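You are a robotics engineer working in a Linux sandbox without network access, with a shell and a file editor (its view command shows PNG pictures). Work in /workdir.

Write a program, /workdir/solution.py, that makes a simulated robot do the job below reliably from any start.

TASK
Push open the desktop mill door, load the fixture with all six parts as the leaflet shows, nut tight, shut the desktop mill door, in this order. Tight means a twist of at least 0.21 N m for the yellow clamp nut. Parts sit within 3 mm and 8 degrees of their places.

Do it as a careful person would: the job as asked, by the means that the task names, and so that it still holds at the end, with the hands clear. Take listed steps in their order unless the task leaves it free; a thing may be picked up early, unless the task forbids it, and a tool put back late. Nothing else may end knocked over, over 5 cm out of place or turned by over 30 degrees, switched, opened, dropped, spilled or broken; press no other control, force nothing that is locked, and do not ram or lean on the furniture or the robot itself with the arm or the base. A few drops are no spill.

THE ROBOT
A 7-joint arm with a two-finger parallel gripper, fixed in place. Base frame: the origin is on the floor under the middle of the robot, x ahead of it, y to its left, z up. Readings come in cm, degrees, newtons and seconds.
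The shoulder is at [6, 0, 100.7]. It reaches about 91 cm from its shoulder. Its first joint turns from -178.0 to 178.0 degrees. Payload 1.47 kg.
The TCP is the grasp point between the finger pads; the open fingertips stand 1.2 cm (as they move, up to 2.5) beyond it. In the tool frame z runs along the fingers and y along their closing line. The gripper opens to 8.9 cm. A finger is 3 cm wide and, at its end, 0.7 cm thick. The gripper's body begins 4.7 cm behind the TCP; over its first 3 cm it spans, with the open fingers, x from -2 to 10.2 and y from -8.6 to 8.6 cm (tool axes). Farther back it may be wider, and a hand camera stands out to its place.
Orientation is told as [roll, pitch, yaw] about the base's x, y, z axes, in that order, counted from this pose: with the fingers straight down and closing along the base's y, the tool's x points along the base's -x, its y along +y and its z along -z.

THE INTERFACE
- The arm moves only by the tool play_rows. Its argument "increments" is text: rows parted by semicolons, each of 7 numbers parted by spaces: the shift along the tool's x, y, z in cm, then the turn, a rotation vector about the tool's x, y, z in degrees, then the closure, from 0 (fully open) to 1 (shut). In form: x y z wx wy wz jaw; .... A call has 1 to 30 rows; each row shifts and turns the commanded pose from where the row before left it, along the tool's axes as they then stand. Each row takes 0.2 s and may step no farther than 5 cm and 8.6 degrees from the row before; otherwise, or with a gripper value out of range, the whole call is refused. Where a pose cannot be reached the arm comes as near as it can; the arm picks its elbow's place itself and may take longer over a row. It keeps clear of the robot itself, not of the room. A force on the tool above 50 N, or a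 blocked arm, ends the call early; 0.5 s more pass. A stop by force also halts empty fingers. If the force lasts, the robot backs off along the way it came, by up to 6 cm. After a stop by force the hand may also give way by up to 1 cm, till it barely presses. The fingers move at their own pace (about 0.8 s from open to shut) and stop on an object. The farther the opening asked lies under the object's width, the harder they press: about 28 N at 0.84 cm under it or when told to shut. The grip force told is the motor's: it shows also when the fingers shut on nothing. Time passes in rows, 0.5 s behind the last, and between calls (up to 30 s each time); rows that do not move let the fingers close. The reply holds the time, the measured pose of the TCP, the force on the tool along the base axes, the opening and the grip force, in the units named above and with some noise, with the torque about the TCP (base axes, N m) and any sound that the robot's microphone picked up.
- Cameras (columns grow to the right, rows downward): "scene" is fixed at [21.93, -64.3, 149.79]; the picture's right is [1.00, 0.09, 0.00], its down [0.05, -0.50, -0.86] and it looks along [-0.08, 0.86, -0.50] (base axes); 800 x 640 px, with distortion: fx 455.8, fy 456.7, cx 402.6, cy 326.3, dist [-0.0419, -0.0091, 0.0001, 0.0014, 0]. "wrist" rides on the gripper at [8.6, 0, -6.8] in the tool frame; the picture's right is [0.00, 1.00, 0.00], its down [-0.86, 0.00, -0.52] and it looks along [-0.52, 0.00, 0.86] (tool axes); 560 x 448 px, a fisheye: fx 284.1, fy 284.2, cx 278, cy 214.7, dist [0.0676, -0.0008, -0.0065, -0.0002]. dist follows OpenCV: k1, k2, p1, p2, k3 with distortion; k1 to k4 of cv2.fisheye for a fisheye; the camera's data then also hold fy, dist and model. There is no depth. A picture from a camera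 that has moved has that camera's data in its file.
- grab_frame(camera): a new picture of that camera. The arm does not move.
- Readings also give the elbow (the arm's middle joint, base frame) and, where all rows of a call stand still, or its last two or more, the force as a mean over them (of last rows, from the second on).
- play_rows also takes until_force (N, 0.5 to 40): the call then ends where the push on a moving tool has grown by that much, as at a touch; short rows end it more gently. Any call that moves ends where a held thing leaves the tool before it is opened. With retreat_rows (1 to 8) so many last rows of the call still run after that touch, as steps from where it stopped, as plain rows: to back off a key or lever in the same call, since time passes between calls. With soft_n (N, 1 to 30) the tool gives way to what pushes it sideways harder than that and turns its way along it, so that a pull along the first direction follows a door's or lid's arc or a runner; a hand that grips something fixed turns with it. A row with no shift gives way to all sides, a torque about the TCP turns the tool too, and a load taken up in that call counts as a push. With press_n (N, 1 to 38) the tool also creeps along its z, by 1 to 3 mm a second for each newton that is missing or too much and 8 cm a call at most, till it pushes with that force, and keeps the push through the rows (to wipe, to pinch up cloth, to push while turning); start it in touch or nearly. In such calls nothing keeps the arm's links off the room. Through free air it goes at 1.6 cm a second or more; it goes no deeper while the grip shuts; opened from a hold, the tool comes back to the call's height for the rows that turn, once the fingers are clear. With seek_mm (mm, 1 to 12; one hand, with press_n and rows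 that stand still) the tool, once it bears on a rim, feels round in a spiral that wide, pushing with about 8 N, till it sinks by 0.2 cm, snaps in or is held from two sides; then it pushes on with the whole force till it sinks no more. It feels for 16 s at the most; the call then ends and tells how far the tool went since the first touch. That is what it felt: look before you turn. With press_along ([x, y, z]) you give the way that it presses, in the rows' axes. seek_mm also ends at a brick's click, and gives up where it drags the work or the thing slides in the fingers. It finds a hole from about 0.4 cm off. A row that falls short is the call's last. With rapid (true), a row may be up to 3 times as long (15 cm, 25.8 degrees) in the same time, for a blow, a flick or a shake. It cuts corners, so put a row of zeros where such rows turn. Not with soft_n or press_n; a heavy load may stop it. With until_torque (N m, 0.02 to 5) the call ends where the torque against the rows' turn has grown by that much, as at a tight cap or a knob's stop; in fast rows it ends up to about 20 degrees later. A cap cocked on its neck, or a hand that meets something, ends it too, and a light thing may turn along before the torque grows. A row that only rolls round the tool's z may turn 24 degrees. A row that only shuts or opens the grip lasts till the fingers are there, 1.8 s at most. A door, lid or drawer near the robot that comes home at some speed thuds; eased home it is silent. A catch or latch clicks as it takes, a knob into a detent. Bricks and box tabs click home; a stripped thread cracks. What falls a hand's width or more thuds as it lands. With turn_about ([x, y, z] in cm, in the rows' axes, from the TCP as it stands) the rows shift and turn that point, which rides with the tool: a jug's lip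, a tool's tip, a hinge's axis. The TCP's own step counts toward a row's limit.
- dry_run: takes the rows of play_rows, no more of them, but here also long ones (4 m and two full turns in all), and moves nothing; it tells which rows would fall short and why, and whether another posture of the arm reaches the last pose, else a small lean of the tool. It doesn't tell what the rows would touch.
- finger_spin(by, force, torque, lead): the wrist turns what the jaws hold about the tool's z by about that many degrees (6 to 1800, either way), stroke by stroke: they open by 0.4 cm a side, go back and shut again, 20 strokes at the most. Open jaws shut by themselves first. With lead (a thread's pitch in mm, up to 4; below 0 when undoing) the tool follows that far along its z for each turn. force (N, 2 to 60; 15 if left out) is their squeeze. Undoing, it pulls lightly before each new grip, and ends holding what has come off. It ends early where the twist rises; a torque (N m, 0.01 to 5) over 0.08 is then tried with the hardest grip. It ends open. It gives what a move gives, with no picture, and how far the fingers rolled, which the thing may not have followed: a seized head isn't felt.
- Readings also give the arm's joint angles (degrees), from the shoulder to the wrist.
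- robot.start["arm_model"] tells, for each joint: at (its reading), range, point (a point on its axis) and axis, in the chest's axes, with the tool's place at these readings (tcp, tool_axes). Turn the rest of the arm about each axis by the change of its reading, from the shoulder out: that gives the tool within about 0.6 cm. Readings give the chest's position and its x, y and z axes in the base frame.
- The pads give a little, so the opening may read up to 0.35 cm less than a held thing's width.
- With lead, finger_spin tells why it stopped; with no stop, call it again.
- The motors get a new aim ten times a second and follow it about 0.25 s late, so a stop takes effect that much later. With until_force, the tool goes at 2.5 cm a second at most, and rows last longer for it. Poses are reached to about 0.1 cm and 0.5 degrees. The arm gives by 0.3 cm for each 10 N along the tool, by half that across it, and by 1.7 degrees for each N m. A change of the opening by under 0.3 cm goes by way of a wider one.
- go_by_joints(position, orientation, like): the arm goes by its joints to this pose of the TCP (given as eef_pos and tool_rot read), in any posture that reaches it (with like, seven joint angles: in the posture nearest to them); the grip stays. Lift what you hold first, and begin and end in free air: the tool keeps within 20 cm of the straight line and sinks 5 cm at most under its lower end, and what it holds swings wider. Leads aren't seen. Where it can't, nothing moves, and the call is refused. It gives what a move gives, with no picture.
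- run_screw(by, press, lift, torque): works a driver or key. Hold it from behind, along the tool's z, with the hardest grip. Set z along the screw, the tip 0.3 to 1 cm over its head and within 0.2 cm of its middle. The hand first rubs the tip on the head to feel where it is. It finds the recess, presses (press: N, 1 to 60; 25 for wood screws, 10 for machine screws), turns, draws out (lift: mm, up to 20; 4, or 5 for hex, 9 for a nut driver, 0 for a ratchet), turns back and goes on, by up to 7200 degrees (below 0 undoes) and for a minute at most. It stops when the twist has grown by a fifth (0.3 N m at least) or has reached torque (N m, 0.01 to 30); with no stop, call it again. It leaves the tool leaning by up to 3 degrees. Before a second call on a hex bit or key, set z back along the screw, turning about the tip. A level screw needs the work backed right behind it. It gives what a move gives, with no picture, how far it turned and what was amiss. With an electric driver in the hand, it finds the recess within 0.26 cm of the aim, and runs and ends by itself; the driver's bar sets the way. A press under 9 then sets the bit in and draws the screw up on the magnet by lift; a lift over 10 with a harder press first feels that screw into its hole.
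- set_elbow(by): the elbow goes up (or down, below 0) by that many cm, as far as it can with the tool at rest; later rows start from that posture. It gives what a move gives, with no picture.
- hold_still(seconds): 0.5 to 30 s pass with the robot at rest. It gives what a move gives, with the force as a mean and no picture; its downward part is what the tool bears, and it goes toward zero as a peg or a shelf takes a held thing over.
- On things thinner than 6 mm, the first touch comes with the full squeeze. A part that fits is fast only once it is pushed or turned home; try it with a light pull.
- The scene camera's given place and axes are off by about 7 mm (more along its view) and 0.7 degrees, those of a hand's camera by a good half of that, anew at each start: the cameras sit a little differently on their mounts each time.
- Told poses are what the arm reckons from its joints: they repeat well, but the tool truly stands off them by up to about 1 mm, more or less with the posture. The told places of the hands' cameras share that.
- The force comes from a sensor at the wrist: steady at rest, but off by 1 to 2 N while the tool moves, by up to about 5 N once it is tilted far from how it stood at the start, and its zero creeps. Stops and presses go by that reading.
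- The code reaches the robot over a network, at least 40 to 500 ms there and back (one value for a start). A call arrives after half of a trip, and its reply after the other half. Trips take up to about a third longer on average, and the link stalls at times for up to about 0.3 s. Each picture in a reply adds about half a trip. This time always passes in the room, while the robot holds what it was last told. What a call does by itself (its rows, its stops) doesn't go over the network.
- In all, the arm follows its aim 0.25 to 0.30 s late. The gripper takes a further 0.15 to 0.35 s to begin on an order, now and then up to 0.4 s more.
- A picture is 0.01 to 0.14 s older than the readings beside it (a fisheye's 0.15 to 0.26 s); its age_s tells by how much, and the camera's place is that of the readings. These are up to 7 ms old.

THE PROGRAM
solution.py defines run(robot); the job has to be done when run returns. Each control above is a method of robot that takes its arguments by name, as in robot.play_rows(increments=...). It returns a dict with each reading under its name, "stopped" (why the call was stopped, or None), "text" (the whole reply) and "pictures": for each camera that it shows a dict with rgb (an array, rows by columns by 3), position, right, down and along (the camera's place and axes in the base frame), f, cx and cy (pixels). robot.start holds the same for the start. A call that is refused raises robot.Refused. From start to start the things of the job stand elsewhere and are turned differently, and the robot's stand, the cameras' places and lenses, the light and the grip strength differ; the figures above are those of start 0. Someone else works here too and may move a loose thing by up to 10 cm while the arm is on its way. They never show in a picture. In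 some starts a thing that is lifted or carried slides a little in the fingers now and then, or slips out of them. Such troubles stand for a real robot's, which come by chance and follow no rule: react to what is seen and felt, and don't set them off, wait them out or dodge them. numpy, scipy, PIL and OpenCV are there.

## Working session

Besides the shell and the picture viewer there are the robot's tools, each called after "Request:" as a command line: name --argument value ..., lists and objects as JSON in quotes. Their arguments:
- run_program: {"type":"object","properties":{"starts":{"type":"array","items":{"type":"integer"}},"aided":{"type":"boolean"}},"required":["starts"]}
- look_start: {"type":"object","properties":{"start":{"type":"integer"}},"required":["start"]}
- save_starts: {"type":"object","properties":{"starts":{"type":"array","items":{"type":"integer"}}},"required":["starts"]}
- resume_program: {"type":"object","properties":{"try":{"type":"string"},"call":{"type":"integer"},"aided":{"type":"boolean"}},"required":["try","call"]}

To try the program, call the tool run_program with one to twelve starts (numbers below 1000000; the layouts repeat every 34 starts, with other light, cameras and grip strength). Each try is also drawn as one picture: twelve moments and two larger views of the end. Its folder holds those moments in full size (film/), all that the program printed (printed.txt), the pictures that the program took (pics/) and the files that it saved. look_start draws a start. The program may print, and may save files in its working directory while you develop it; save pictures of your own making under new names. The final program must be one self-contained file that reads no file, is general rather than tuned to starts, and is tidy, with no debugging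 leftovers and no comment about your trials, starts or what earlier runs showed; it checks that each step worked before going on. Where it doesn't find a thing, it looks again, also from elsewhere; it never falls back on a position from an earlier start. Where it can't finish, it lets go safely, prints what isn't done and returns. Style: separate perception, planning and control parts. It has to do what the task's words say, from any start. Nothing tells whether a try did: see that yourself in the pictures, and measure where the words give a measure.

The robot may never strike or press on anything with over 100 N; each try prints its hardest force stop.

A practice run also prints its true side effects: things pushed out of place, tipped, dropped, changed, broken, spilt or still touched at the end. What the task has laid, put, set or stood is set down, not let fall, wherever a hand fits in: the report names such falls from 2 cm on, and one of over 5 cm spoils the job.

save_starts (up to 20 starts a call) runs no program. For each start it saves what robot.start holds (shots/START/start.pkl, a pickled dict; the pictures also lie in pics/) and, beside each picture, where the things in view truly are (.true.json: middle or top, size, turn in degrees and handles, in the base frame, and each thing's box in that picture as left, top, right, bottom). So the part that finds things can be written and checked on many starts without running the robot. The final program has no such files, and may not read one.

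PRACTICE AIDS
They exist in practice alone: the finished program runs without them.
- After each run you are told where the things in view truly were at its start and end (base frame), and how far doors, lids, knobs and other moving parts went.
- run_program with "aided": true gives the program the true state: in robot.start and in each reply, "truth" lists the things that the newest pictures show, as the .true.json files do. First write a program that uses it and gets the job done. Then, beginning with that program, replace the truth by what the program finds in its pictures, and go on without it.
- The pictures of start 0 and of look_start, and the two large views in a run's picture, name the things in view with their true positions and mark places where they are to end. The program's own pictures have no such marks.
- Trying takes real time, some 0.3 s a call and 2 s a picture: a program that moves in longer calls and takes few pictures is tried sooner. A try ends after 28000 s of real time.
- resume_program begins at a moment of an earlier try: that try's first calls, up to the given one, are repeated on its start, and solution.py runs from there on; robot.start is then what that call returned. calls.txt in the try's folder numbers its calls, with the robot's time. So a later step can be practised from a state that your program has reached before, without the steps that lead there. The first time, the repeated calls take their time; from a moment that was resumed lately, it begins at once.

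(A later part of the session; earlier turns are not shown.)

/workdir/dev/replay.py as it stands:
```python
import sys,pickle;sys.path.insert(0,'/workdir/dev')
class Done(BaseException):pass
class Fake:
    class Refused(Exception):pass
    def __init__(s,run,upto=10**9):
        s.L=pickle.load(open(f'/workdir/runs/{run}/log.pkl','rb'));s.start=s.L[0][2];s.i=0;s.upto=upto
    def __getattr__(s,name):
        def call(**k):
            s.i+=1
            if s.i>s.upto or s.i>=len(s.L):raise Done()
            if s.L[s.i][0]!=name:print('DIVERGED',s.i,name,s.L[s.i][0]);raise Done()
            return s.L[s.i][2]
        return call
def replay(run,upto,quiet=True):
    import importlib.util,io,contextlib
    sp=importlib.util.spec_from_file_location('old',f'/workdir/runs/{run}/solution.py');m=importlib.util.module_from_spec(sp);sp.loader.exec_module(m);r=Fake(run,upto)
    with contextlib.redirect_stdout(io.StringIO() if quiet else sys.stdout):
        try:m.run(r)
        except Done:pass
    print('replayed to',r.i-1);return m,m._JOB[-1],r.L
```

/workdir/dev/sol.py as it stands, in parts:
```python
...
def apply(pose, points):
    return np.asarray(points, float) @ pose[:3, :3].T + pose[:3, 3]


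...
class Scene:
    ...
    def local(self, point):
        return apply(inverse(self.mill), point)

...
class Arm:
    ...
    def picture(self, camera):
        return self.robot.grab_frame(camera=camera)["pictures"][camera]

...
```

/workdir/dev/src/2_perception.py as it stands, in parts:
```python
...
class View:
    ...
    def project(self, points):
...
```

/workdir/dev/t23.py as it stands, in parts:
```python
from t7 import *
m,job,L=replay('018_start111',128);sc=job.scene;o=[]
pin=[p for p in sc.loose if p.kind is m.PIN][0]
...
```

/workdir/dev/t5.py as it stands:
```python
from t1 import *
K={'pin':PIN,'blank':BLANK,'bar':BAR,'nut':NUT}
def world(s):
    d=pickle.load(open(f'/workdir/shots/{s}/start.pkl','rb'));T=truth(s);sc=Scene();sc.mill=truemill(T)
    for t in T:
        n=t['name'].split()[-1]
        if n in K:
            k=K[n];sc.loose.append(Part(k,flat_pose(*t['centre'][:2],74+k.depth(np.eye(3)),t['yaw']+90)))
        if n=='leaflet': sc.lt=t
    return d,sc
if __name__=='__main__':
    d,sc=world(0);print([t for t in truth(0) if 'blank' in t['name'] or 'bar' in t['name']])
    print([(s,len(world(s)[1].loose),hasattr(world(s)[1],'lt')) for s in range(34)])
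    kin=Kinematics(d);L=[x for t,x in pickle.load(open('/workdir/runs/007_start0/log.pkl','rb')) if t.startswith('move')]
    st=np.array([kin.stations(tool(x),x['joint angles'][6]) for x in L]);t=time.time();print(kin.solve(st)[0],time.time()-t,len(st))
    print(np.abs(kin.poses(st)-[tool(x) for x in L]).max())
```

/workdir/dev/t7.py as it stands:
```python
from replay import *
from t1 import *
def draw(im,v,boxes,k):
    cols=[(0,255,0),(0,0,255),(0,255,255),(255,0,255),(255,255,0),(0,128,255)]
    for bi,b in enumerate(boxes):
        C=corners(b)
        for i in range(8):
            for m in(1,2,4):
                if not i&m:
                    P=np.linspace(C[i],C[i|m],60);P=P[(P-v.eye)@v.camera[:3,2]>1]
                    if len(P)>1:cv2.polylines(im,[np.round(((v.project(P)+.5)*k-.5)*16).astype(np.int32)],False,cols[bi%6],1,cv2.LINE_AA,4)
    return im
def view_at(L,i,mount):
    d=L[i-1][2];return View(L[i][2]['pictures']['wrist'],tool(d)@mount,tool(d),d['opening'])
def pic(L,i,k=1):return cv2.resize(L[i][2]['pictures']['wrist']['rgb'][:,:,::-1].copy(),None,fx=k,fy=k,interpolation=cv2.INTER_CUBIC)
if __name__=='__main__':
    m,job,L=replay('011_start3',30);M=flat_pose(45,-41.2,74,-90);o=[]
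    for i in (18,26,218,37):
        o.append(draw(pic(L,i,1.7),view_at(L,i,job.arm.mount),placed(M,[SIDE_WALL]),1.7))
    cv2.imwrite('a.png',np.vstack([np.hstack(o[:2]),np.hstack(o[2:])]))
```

View /workdir/dev/a.png

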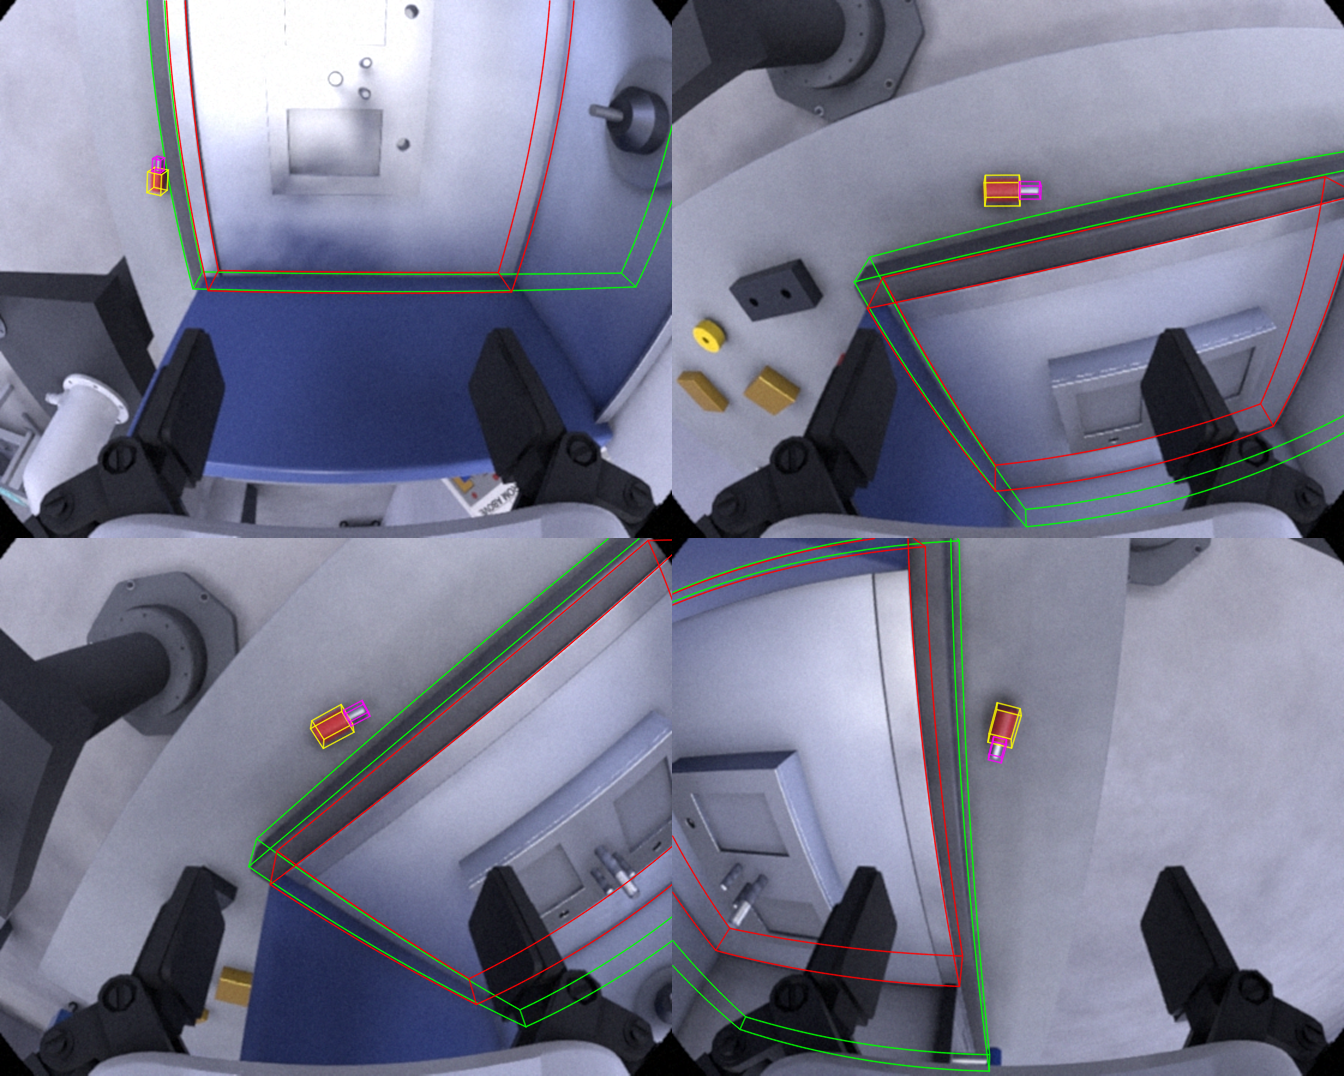

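```bash
cd /workdir/dev; export OMP_NUM_THREADS=1 OPENBLAS_NUM_THREADS=1; cat > t24.py <<'E'
from t7 import *
o=[]
for r in ('018_start111','018_start114','018_start113','018_start115'):
    m,job,L=replay(r,30);sc=job.scene
    i=[k for k in range(30) if L[k][0]=='grab_frame'][-1]
    v=view_at(L,i,job.arm.mount)
    xs=np.arange(-32,5,.12);ys=np.arange(-65,15,.12)
    G=np.stack(np.meshgrid(xs,ys,[0.]),-1)[:,:,0]
    px=v.project(apply(sc.mill,G)).astype(np.float32)
    im=cv2.remap(pic(L,i),px[...,0],px[...,1],cv2.INTER_LINEAR)
    for x in (-25,-20,-15):im[::6,int((x+32)/.12)]=(0,0,255)
    o.append(im)
cv2.imwrite('a.png',np.hstack(o))
E
python t24.py
```

```text
replayed to 30
replayed to 30
replayed to 30
replayed to 30
```

View /workdir/dev/a.png

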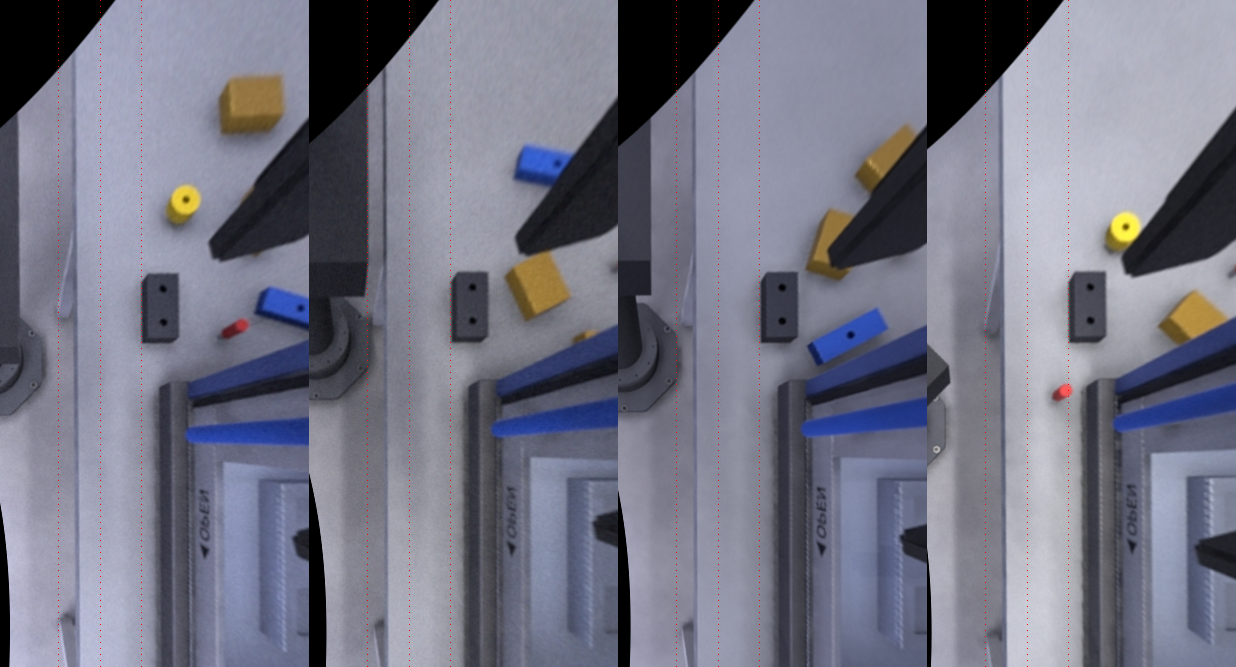

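```bash
cd /workdir/dev; export OMP_NUM_THREADS=1 OPENBLAS_NUM_THREADS=1; cat > t25.py <<'E'
from t7 import *
m,job,L=replay('018_start111',240);sc=job.scene;o=[]
# cross-section at y=-9: smear each view back along its rays
for i in (25,36,83,90,93,98,147,151,166,171,185,189):
    v=view_at(L,i,job.arm.mount)
    xs=np.arange(-16,-9,.025);zs=np.arange(6,-1,-.025)
    X,Z=np.meshgrid(xs,zs);G=np.stack([X,X*0-13,Z],-1)
    px=v.project(apply(sc.mill,G)).astype(np.float32)
    im=cv2.remap(pic(L,i),px[...,0],px[...,1],cv2.INTER_CUBIC)
    for x in (-14,-13,-12):im[::8,int((x+16)/.025)]=(0,0,255)
    for z in (0,1,2,3,4):im[int((6-z)/.025),::8]=(0,0,255)
    cv2.putText(im,f'{i} {sc.local(v.eye).round(0)}',(2,14),0,.45,(0,255,0));o.append(im)
cv2.imwrite('a.png',np.vstack([np.hstack(o[k:k+4]) for k in (0,4,8)]))
E
python t25.py
```

```text
replayed to 240
```

View /workdir/dev/a.png

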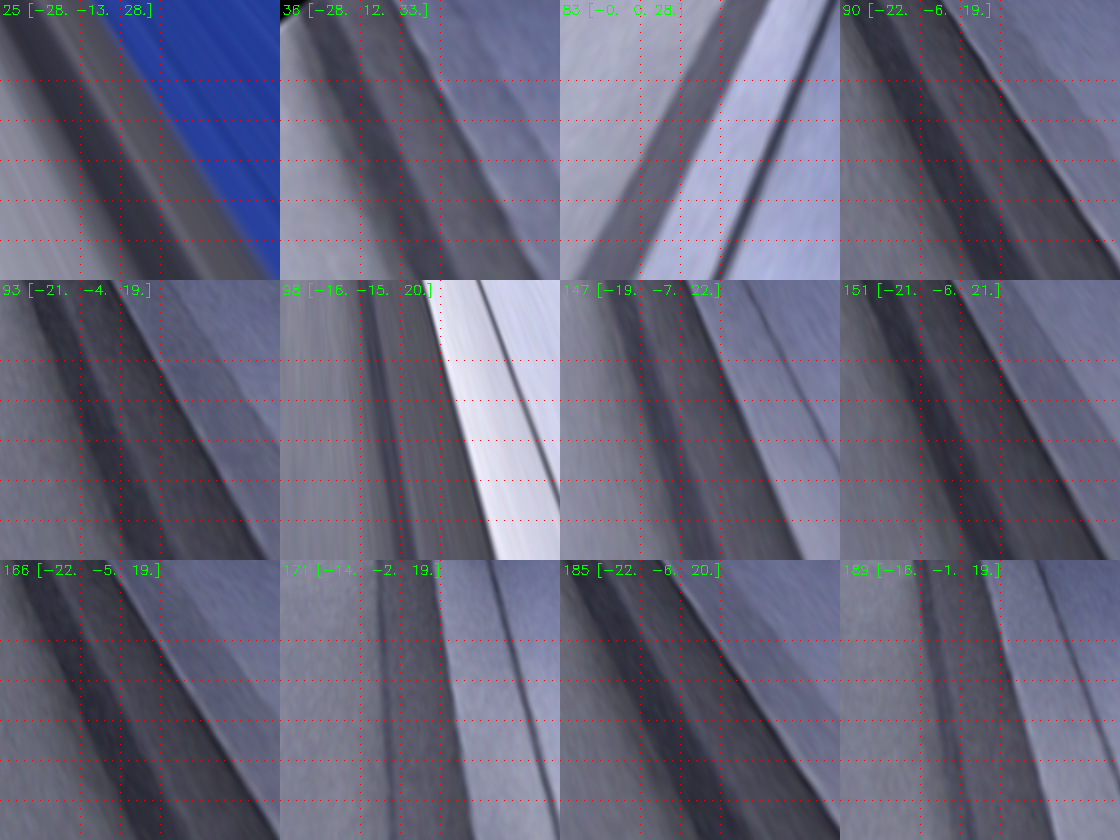

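```bash
cd /workdir/dev; export OMP_NUM_THREADS=1 OPENBLAS_NUM_THREADS=1; cat t17.py; cat t6.py; cd ../runs; awk '/^17[5-9] |^18[0-9] /{p=1} p{print} /^189 /{exit}' 018_start112/log.txt | cut -c1-200; echo; awk '/^118 /{p=1} p{print} /^160 /{exit}' 018_start117/log.txt | cut -c1-230 | sed 's/j \[[^]]*\]//'
```

```text
from t5 import *
seed=int(sys.argv[1]);rng=np.random.default_rng(seed);N=int(sys.argv[2]);bad=0;mode=sys.argv[3] if len(sys.argv)>3 else 'move'
W={}
for n in range(N):
    s=int(rng.integers(34));d,sc=world(s)
    if s not in W:W[s]=search_leaflet([View(p) for p in d['pictures'].values()],sc)
    sc.leaflet=W[s] if W[s] is not None else sc.mill@flat_pose(19,-44,0,-8)
    if len(sc.loose)<6:continue
    sc.door=31;kin=Kinematics(d);pl=Planner(kin,sc);k=int(rng.integers(6))
    for seat in SEATS[:k]:
        sc.loose.remove([p for p in sc.loose if p.kind is seat.kind][0]);sc.seated[seat]=Part(seat.kind,sc.seat_pose(seat))
    seat=SEATS[k];part=[p for p in sc.loose if p.kind is seat.kind][0];obs=[b for b in sc.obstacles(without=part) if b.half[0]<100]
    while True:
        a=rng.uniform(0,7);r=rng.uniform(4,10);P=shifted(part.pose,r*np.array([np.cos(a),np.sin(a),0]))@flat_pose(0,0,0,rng.uniform(-30,30))
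        if mode=='drop':
            x,y=rng.uniform(-21,-5),rng.uniform(-30,6);z=3.5 if x>-11.8 and y>-17 else 0
            P=sc.mill@flat_pose(x,y,z+part.kind.depth(np.eye(3))+.003,rng.uniform(0,360))
        x,y,_=sc.local(P[:3,3])
        if box_gaps(P[None],part.kind.boxes,obs).min()>(.2 if mode=='move' else .002) and x>-21 and y>-58:break
    part.pose=P;place=Place(sc.seat_pose(seat),seat.entry,seat.slack);tag=f'{s} {seat.name} at {x:.1f} {y:.1f} yaw {wrap(heading(P[:3,0])-sc.yaw):.0f} reach {length((P[:3,3]-kin.shoulder)[:2]):.0f}'
    try:
        cur=pl.look_pose(sc.point(2,-40,0),34,-45,np.array([8.6,0,-6.8]))
        for hop in range(4):
            Pn=pl.transfer(part,place) or pl.relay(part,place)
            if not Pn:raise Trouble('NO PLAN')
            held=Held(seat.kind,inverse(Pn.grasp)@part.pose,Pn.width);g=shifted(Pn.grasp,5*UP);st='to'
            pl.route(cur,0,g,grasp_opening(Pn.width));sc.loose.remove(part);S=pl.setting(held,Pn.place);cur=shifted(S.pose,5*UP);tag+=' carry'
            pl.route(g,0,cur,Pn.width,held)
            if Pn.place is place:break
            part=Part(seat.kind,Pn.place.pose);sc.loose.append(part);tag+=f' relay{seat.kind.lean(part.pose):.0f}'
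        else:raise Trouble('LOOP')
        if 'relay9' in tag:print('odd',tag)
    except Trouble as e:bad+=1;print(tag,e,flush=True)
print('bad',bad,'of',N)
from t5 import *
def desc(sc,kin,p):
    st=kin.stations(p);return f"yaw {wrap(st[3]-sc.yaw):.0f} lean {length(st[4:]):.0f}"
def rdesc(sc,legs):
    P=np.array([p[:3,3] for l in legs for p in l.poses]);return f"[{len(legs)} legs {len(P)} rows near {sum(len(l.poses) for l in legs if l.near)} top {P[:,2].max()-74:.0f}]"
for s in map(int,sys.argv[1:]):
    d,sc=world(s);sc.leaflet=search_leaflet([View(p) for p in d['pictures'].values()],sc)
    kin=Kinematics(d);pl=Planner(kin,sc);cur=tool(d);roll=d['joint angles'][6];cam=np.array([8.6,0,-6.8]);t0=time.time()
    print('==',s,None if sc.leaflet is None else sc.local(sc.leaflet[:3,3]))
    def go(g,o,held=None):
        global cur,roll
        t=time.time();legs=pl.route(cur,roll,g,o,held);cur=g;roll=0;return rdesc(sc,legs)+f'{time.time()-t:.1f}s'
    try:
        for tg,D,y in (((-5,-30,0),36,0),((3,-40,0),36,-30)):
            p=pl.look_pose(sc.point(*tg),D,y,cam);print(' look',desc(sc,kin,p),go(p,8.88),end='')
        p=pl.cage_pose(31);print('\n door',desc(sc,kin,p),go(shifted(p,5*UP),4.6),end='');sc.door=31;cur=shifted(cur,31*sc.mill[:3,1])
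        for y in (0,-60):
            p=pl.look_pose(sc.point(3.5,0,5.9),16,y,cam);print(' fix',desc(sc,kin,p),go(p,8.88),end='')
        print()
        for seat in SEATS:
          while seat not in sc.seated:
            t=time.time();place=Place(sc.seat_pose(seat),seat.entry,seat.slack);parts=[p for p in sc.loose if p.kind is seat.kind]
            plans=[x for x in (pl.transfer(p,place) for p in parts) if x] or [x for x in (pl.relay(p,place) for p in parts) if x]
            if not plans:raise Trouble('NO PLAN '+seat.name)
            P=min(plans,key=lambda x:x.cost);t=time.time()-t;held=Held(seat.kind,inverse(P.grasp)@P.part.pose,P.width)
            r1=go(shifted(P.grasp,5*UP),grasp_opening(P.width));sc.loose.remove(P.part);S=pl.setting(held,P.place)
            print(f' {seat.name[:11]:11} {"" if P.place is place else "RELAY"} {sc.local(P.part.position)[:2].round(0)} c{P.cost:.1f} {t:.1f}s',desc(sc,kin,P.grasp),held.grip[[0,2],3].round(1),r1,'->',desc(sc,kin,S.pose),S.rise,go(shifted(S.pose,5*UP),P.width,held))
            if P.place is place:sc.seated[seat]=Part(seat.kind,place.pose)
            else:sc.loose.append(Part(seat.kind,P.place.pose))
        p=pl.cage_pose(0);print(' shut',desc(sc,kin,p),go(shifted(p,5*UP),4.6),f'total {time.time()-t0:.0f}s')
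    except Trouble as e:print('TROUBLE',e)
175 PIC inspect_seats/look_round/look_at/look/picture
   > fit_seated stop pin q1.00 n2 [-0.01 -0.01 -0.03] [-0.  -0.2  0. ] | est-true [-0.12  0.1   0.6 ] red stop pin tilt 0
   > fit_seated stop pin q1.00 n2 [-0.01  0.    0.  ] [-0.   0.1  0. ] | est-true [-0.11  0.1   0.6 ] red stop pin tilt 0
   > fit_seated brass blank q0.91 n2 [-0.03 -0.09 -0.01] [-0.  -0.8 -0. ] | est-true [-0.12  0.2  -0.  ] brass blank tilt 0
   > fit_seated brass blank q0.94 n2 [0.03 0.03 0.12] [ 0.3 -0.4  0.3] | est-true [-0.11 -0.   -0.  ] brass blank tilt 0
176 t327 pick/travel/open [ 2.74 -0.83 18.13] F [0.0, -0.3, 0.2] Tz 0.01 o 4.0 j [45, 40, 6, 68, -4, 72, -99]  
177 t333 pick/travel [ 2.82 -0.86 18.12] F [0.1, -0.2, 0.3] Tz 0.01 o 4.0 j [64, 42, -24, 68, 17, 73, 56]  
178 t334 pick/travel/keep_elbow_up [ 2.82 -0.85 18.11] F [0.3, -0.4, -0.1] Tz 0.01 o 4.0 j [56, 40, -11, 68, 7, 72, 61]  
179 t335 pick/travel [ 2.75 -0.8  23.12] F [0.2, -0.6, -0.2] Tz -0.01 o 4.0 j [55, 40, -11, 60, 7, 81, 62]  
180 t339 pick/travel [ -6.04 -32.94  28.99] F [0.1, -0.4, 0.0] Tz 0.0 o 4.0 j [49, -20, -19, 126, -7, 74, 49]  
181 t342 pick/travel [ -3.88 -49.5    7.92] F [0.1, -0.2, 0.6] Tz -0.01 o 4.0 j [38, -6, -38, 150, -6, 35, 21]  
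183 PIC pick/look/picture
   > track_part clamp bar q1.00 [0.05 0.15 0.  ] [-0.   0.   0.3] | est-true [0.05 0.12 0.  ] blue clamp bar tilt 0
184 t344 pick/move [ -3.76 -49.38   6.33] F [0.4, -0.2, 0.2] Tz 0.01 o 4.0 j [38, -2, -38, 150, -2, 32, 18]  
185 t347 pick/descend/move [ -3.9  -49.39   2.85] F [0.0, -0.1, 0.4] Tz 0.02 o 4.0 j [38, 5, -36, 151, 7, 24, 12]  
186 t348 pick/squeeze/open [ -3.9  -49.39   2.85] F [0.1, -0.2, 0.5] Tz 0.01 o 0.0 j [38, 5, -36, 151, 7, 24, 12]  
187 t350 pick/open [ -3.9  -49.39   2.85] F [0.1, -0.1, 0.3] Tz 0.01 o 4.0 j [38, 5, -36, 151, 7, 24, 12]  
188 t353 pick/rise/shift/move [ -3.95 -49.36   7.77] F [0.1, -0.5, 0.2] Tz 0.01 o 4.0 j [37, -6, -36, 150, -6, 34, 22]  
Trouble: the fingers did not get the clamp bar
189 t358 survey/look_at/travel [  0.24 -38.01  25.4 ] F [-0.2, -0.1, 0.5] Tz 0.01 o 4.0 j [70, -16, -49, 123, -13, 68, -108]  

118 t236 release/open [-0.56  4.34  8.59] F [0.5, 0.4, 0.1] Tz 0.0 o 4.84   
119 t238 release/rise/shift/move [-0.6   4.34 13.5 ] F [0.1, 0.0, 0.0] Tz 0.0 o 4.87   
120 t242 inspect_seats/look_round/look_at/travel [ 0.32 -2.21 17.02] F [0.7, -0.3, 0.1] Tz 0.01 o 4.84   
121 t244 inspect_seats/look_round/look_at/travel/open [ 0.33 -2.22 17.03] F [0.7, 0.3, 0.2] Tz 0.0 o 8.85   
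123 PIC inspect_seats/look_round/look_at/look/picture
124 t249 inspect_seats/look_round/look_at/travel [ 3.04 -1.13 17.11] F [0.2, 0.1, 0.1] Tz 0.0 o 8.85   
126 PIC inspect_seats/look_round/look_at/look/picture
   > fit_seated stop pin q0.90 n2 [ 0.01  0.   -0.02] [-0.  0. -0.] | est-true [-0.01  0.07  0.6 ] red stop pin tilt 0
   > fit_seated stop pin q1.00 n2 [-0.04 -0.02 -0.05] [-0.   0.1 -0. ] | est-true [-0.01  0.07  0.6 ] red stop pin tilt 0
   > fit_seated brass blank q1.00 n2 [-0.    0.07  0.12] [-0.   0.2  0.2] | est-true [-0.01  0.07 -0.  ] brass blank tilt 0
127 t252 pick/travel/open [ 3.03 -1.13 17.1 ] F [0.5, 0.1, 0.1] Tz 0.01 o 5.57   
128 t254 pick/travel [ 3.   -1.16 22.06] F [0.3, 0.0, 0.3] Tz 0.0 o 5.57   
129 t257 pick/travel [ -3.88 -24.74  29.06] F [0.4, 0.2, -0.1] Tz 0.01 o 5.57   
130 t259 pick/travel [ -6.06 -33.08  29.09] F [1.0, 0.2, 0.8] Tz 0.01 o 5.57   
131 t261 pick/travel [ -4.31 -26.57  12.34] F [1.0, 0.3, 0.5] Tz 0.07 o 5.57   
132 t262 pick/travel/keep_elbow_up [ -4.3  -26.57  12.33] F [0.7, 0.7, -0.3] Tz 0.11 o 5.57   
133 t265 pick/travel [ -3.84 -24.86   8.18] F [1.1, 0.5, 0.1] Tz 0.11 o 5.57   
135 PIC pick/look/picture
   > track_part brass blank q1.00 [ 0.01 -0.05 -0.  ] [ 0.   0.  -0.3] | est-true [-0.07  0.1  -0.  ] brass blank tilt 0
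136 t268 pick/move [ -3.86 -24.98   6.68] F [1.1, 0.6, -0.2] Tz 0.12 o 5.57   
137 t271 pick/descend/move [ -3.88 -24.95   3.12] F [1.3, 1.0, 0.0] Tz 0.18 o 5.57   
138 t273 pick/squeeze/open [ -3.88 -24.94   3.11] F [1.0, 1.3, -0.1] Tz 0.19 o 4.4   
139 t276 pick/rise/shift/move [ -3.88 -24.99   8.1 ] F [1.2, 1.0, -4.2] Tz 0.18 o 4.4   
140 t278 insert/line_up/travel [ -7.1  -25.42   8.41] F [1.0, 0.7, -4.2] Tz 0.13 o 4.4   
141 t281 insert/line_up/travel [-19.99 -27.    10.04] F [0.1, 0.9, -3.6] Tz 0.01 o 4.4   
142 t288 insert/line_up/travel [-19.98  -9.52   9.96] F [0.3, -0.9, -4.6] Tz 0.11 o 4.4   
143 t289 insert/line_up/travel [-19.89  -8.93   9.98] F [0.8, -1.2, -4.5] Tz 0.14 o 4.4   
144 t292 insert/line_up/travel [-1.97 -4.29 13.56] F [0.3, -1.3, -4.7] Tz 0.16 o 4.4   
146 PIC insert/line_up/look/picture
   > fit_held q0.97 grip [-0.93  0.    2.81] d [-0.02 -0.01  0.17] [-0.  -4.7 -0. ] | est-true [ 0.18  0.08 -0.05] brass blank tilt 0
147 t296 set_aside/line_up/travel [-19.98  -9.13  10.02] F [0.7, -1.3, -4.7] Tz 0.16 o 4.4   
148 t299 set_aside/line_up/travel [-20.   -26.96  14.97] F [0.6, 0.2, -3.8] Tz 0.0 o 4.4   
149 t300 set_aside/line_up/travel/keep_elbow_up [-20.03 -26.91  14.95] F [0.7, 0.1, -3.3] Tz 0.0 o 4.4   
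150 t302 set_aside/line_up/travel [-19.9  -27.03  15.02] F [0.9, 0.5, -3.5] Tz 0.04 o 4.4   
151 t304 set_aside/line_up/travel [ -5.98 -33.99  10.03] F [0.8, 0.3, -3.1] Tz 0.03 o 4.4   
152 t307 set_aside/line_up/travel [  6.08 -48.03  10.32] F [0.5, -0.4, -2.7] Tz -0.01 o 4.4   
153 t308 set_aside/line_up/travel/keep_elbow_up [  6.09 -47.99  10.3 ] F [0.6, 0.2, -3.0] Tz 0.02 o 4.4   
155 PIC set_aside/line_up/look/picture
   > fit_held q0.97 grip [-0.95 -0.01  2.98] d [ 0.    0.   -0.07] [-0.   0.3  0. ] | est-true [-0.05  0.08 -0.05] brass blank tilt 85
156 t312 set_aside/lower/move [  6.1  -47.95   5.87] F [0.6, 0.3, -3.2] Tz 0.03 o 4.4   
157 t314 set_aside/lower/move [  6.16 -47.97   5.15] F [0.4, 0.1, -2.4] Tz 0.01 o 4.4   STOP stopped in row 8: the force on the tool changed by as much as was asked; the commanded pose now lies on t
158 t316 set_aside/release/open [  6.16 -47.97   5.15] F [0.6, 0.6, 0.6] Tz 0.04 o 4.84   
159 t319 set_aside/release/rise/shift/move [  6.09 -48.    10.26] F [0.6, 0.2, 0.7] Tz 0.02 o 4.84   
Trouble: the right blank could not be put in
160 t321 pick/travel [  6.1  -48.05  11.16] F [1.1, 0.6, 0.4] Tz 0.06 o 4.84   
```

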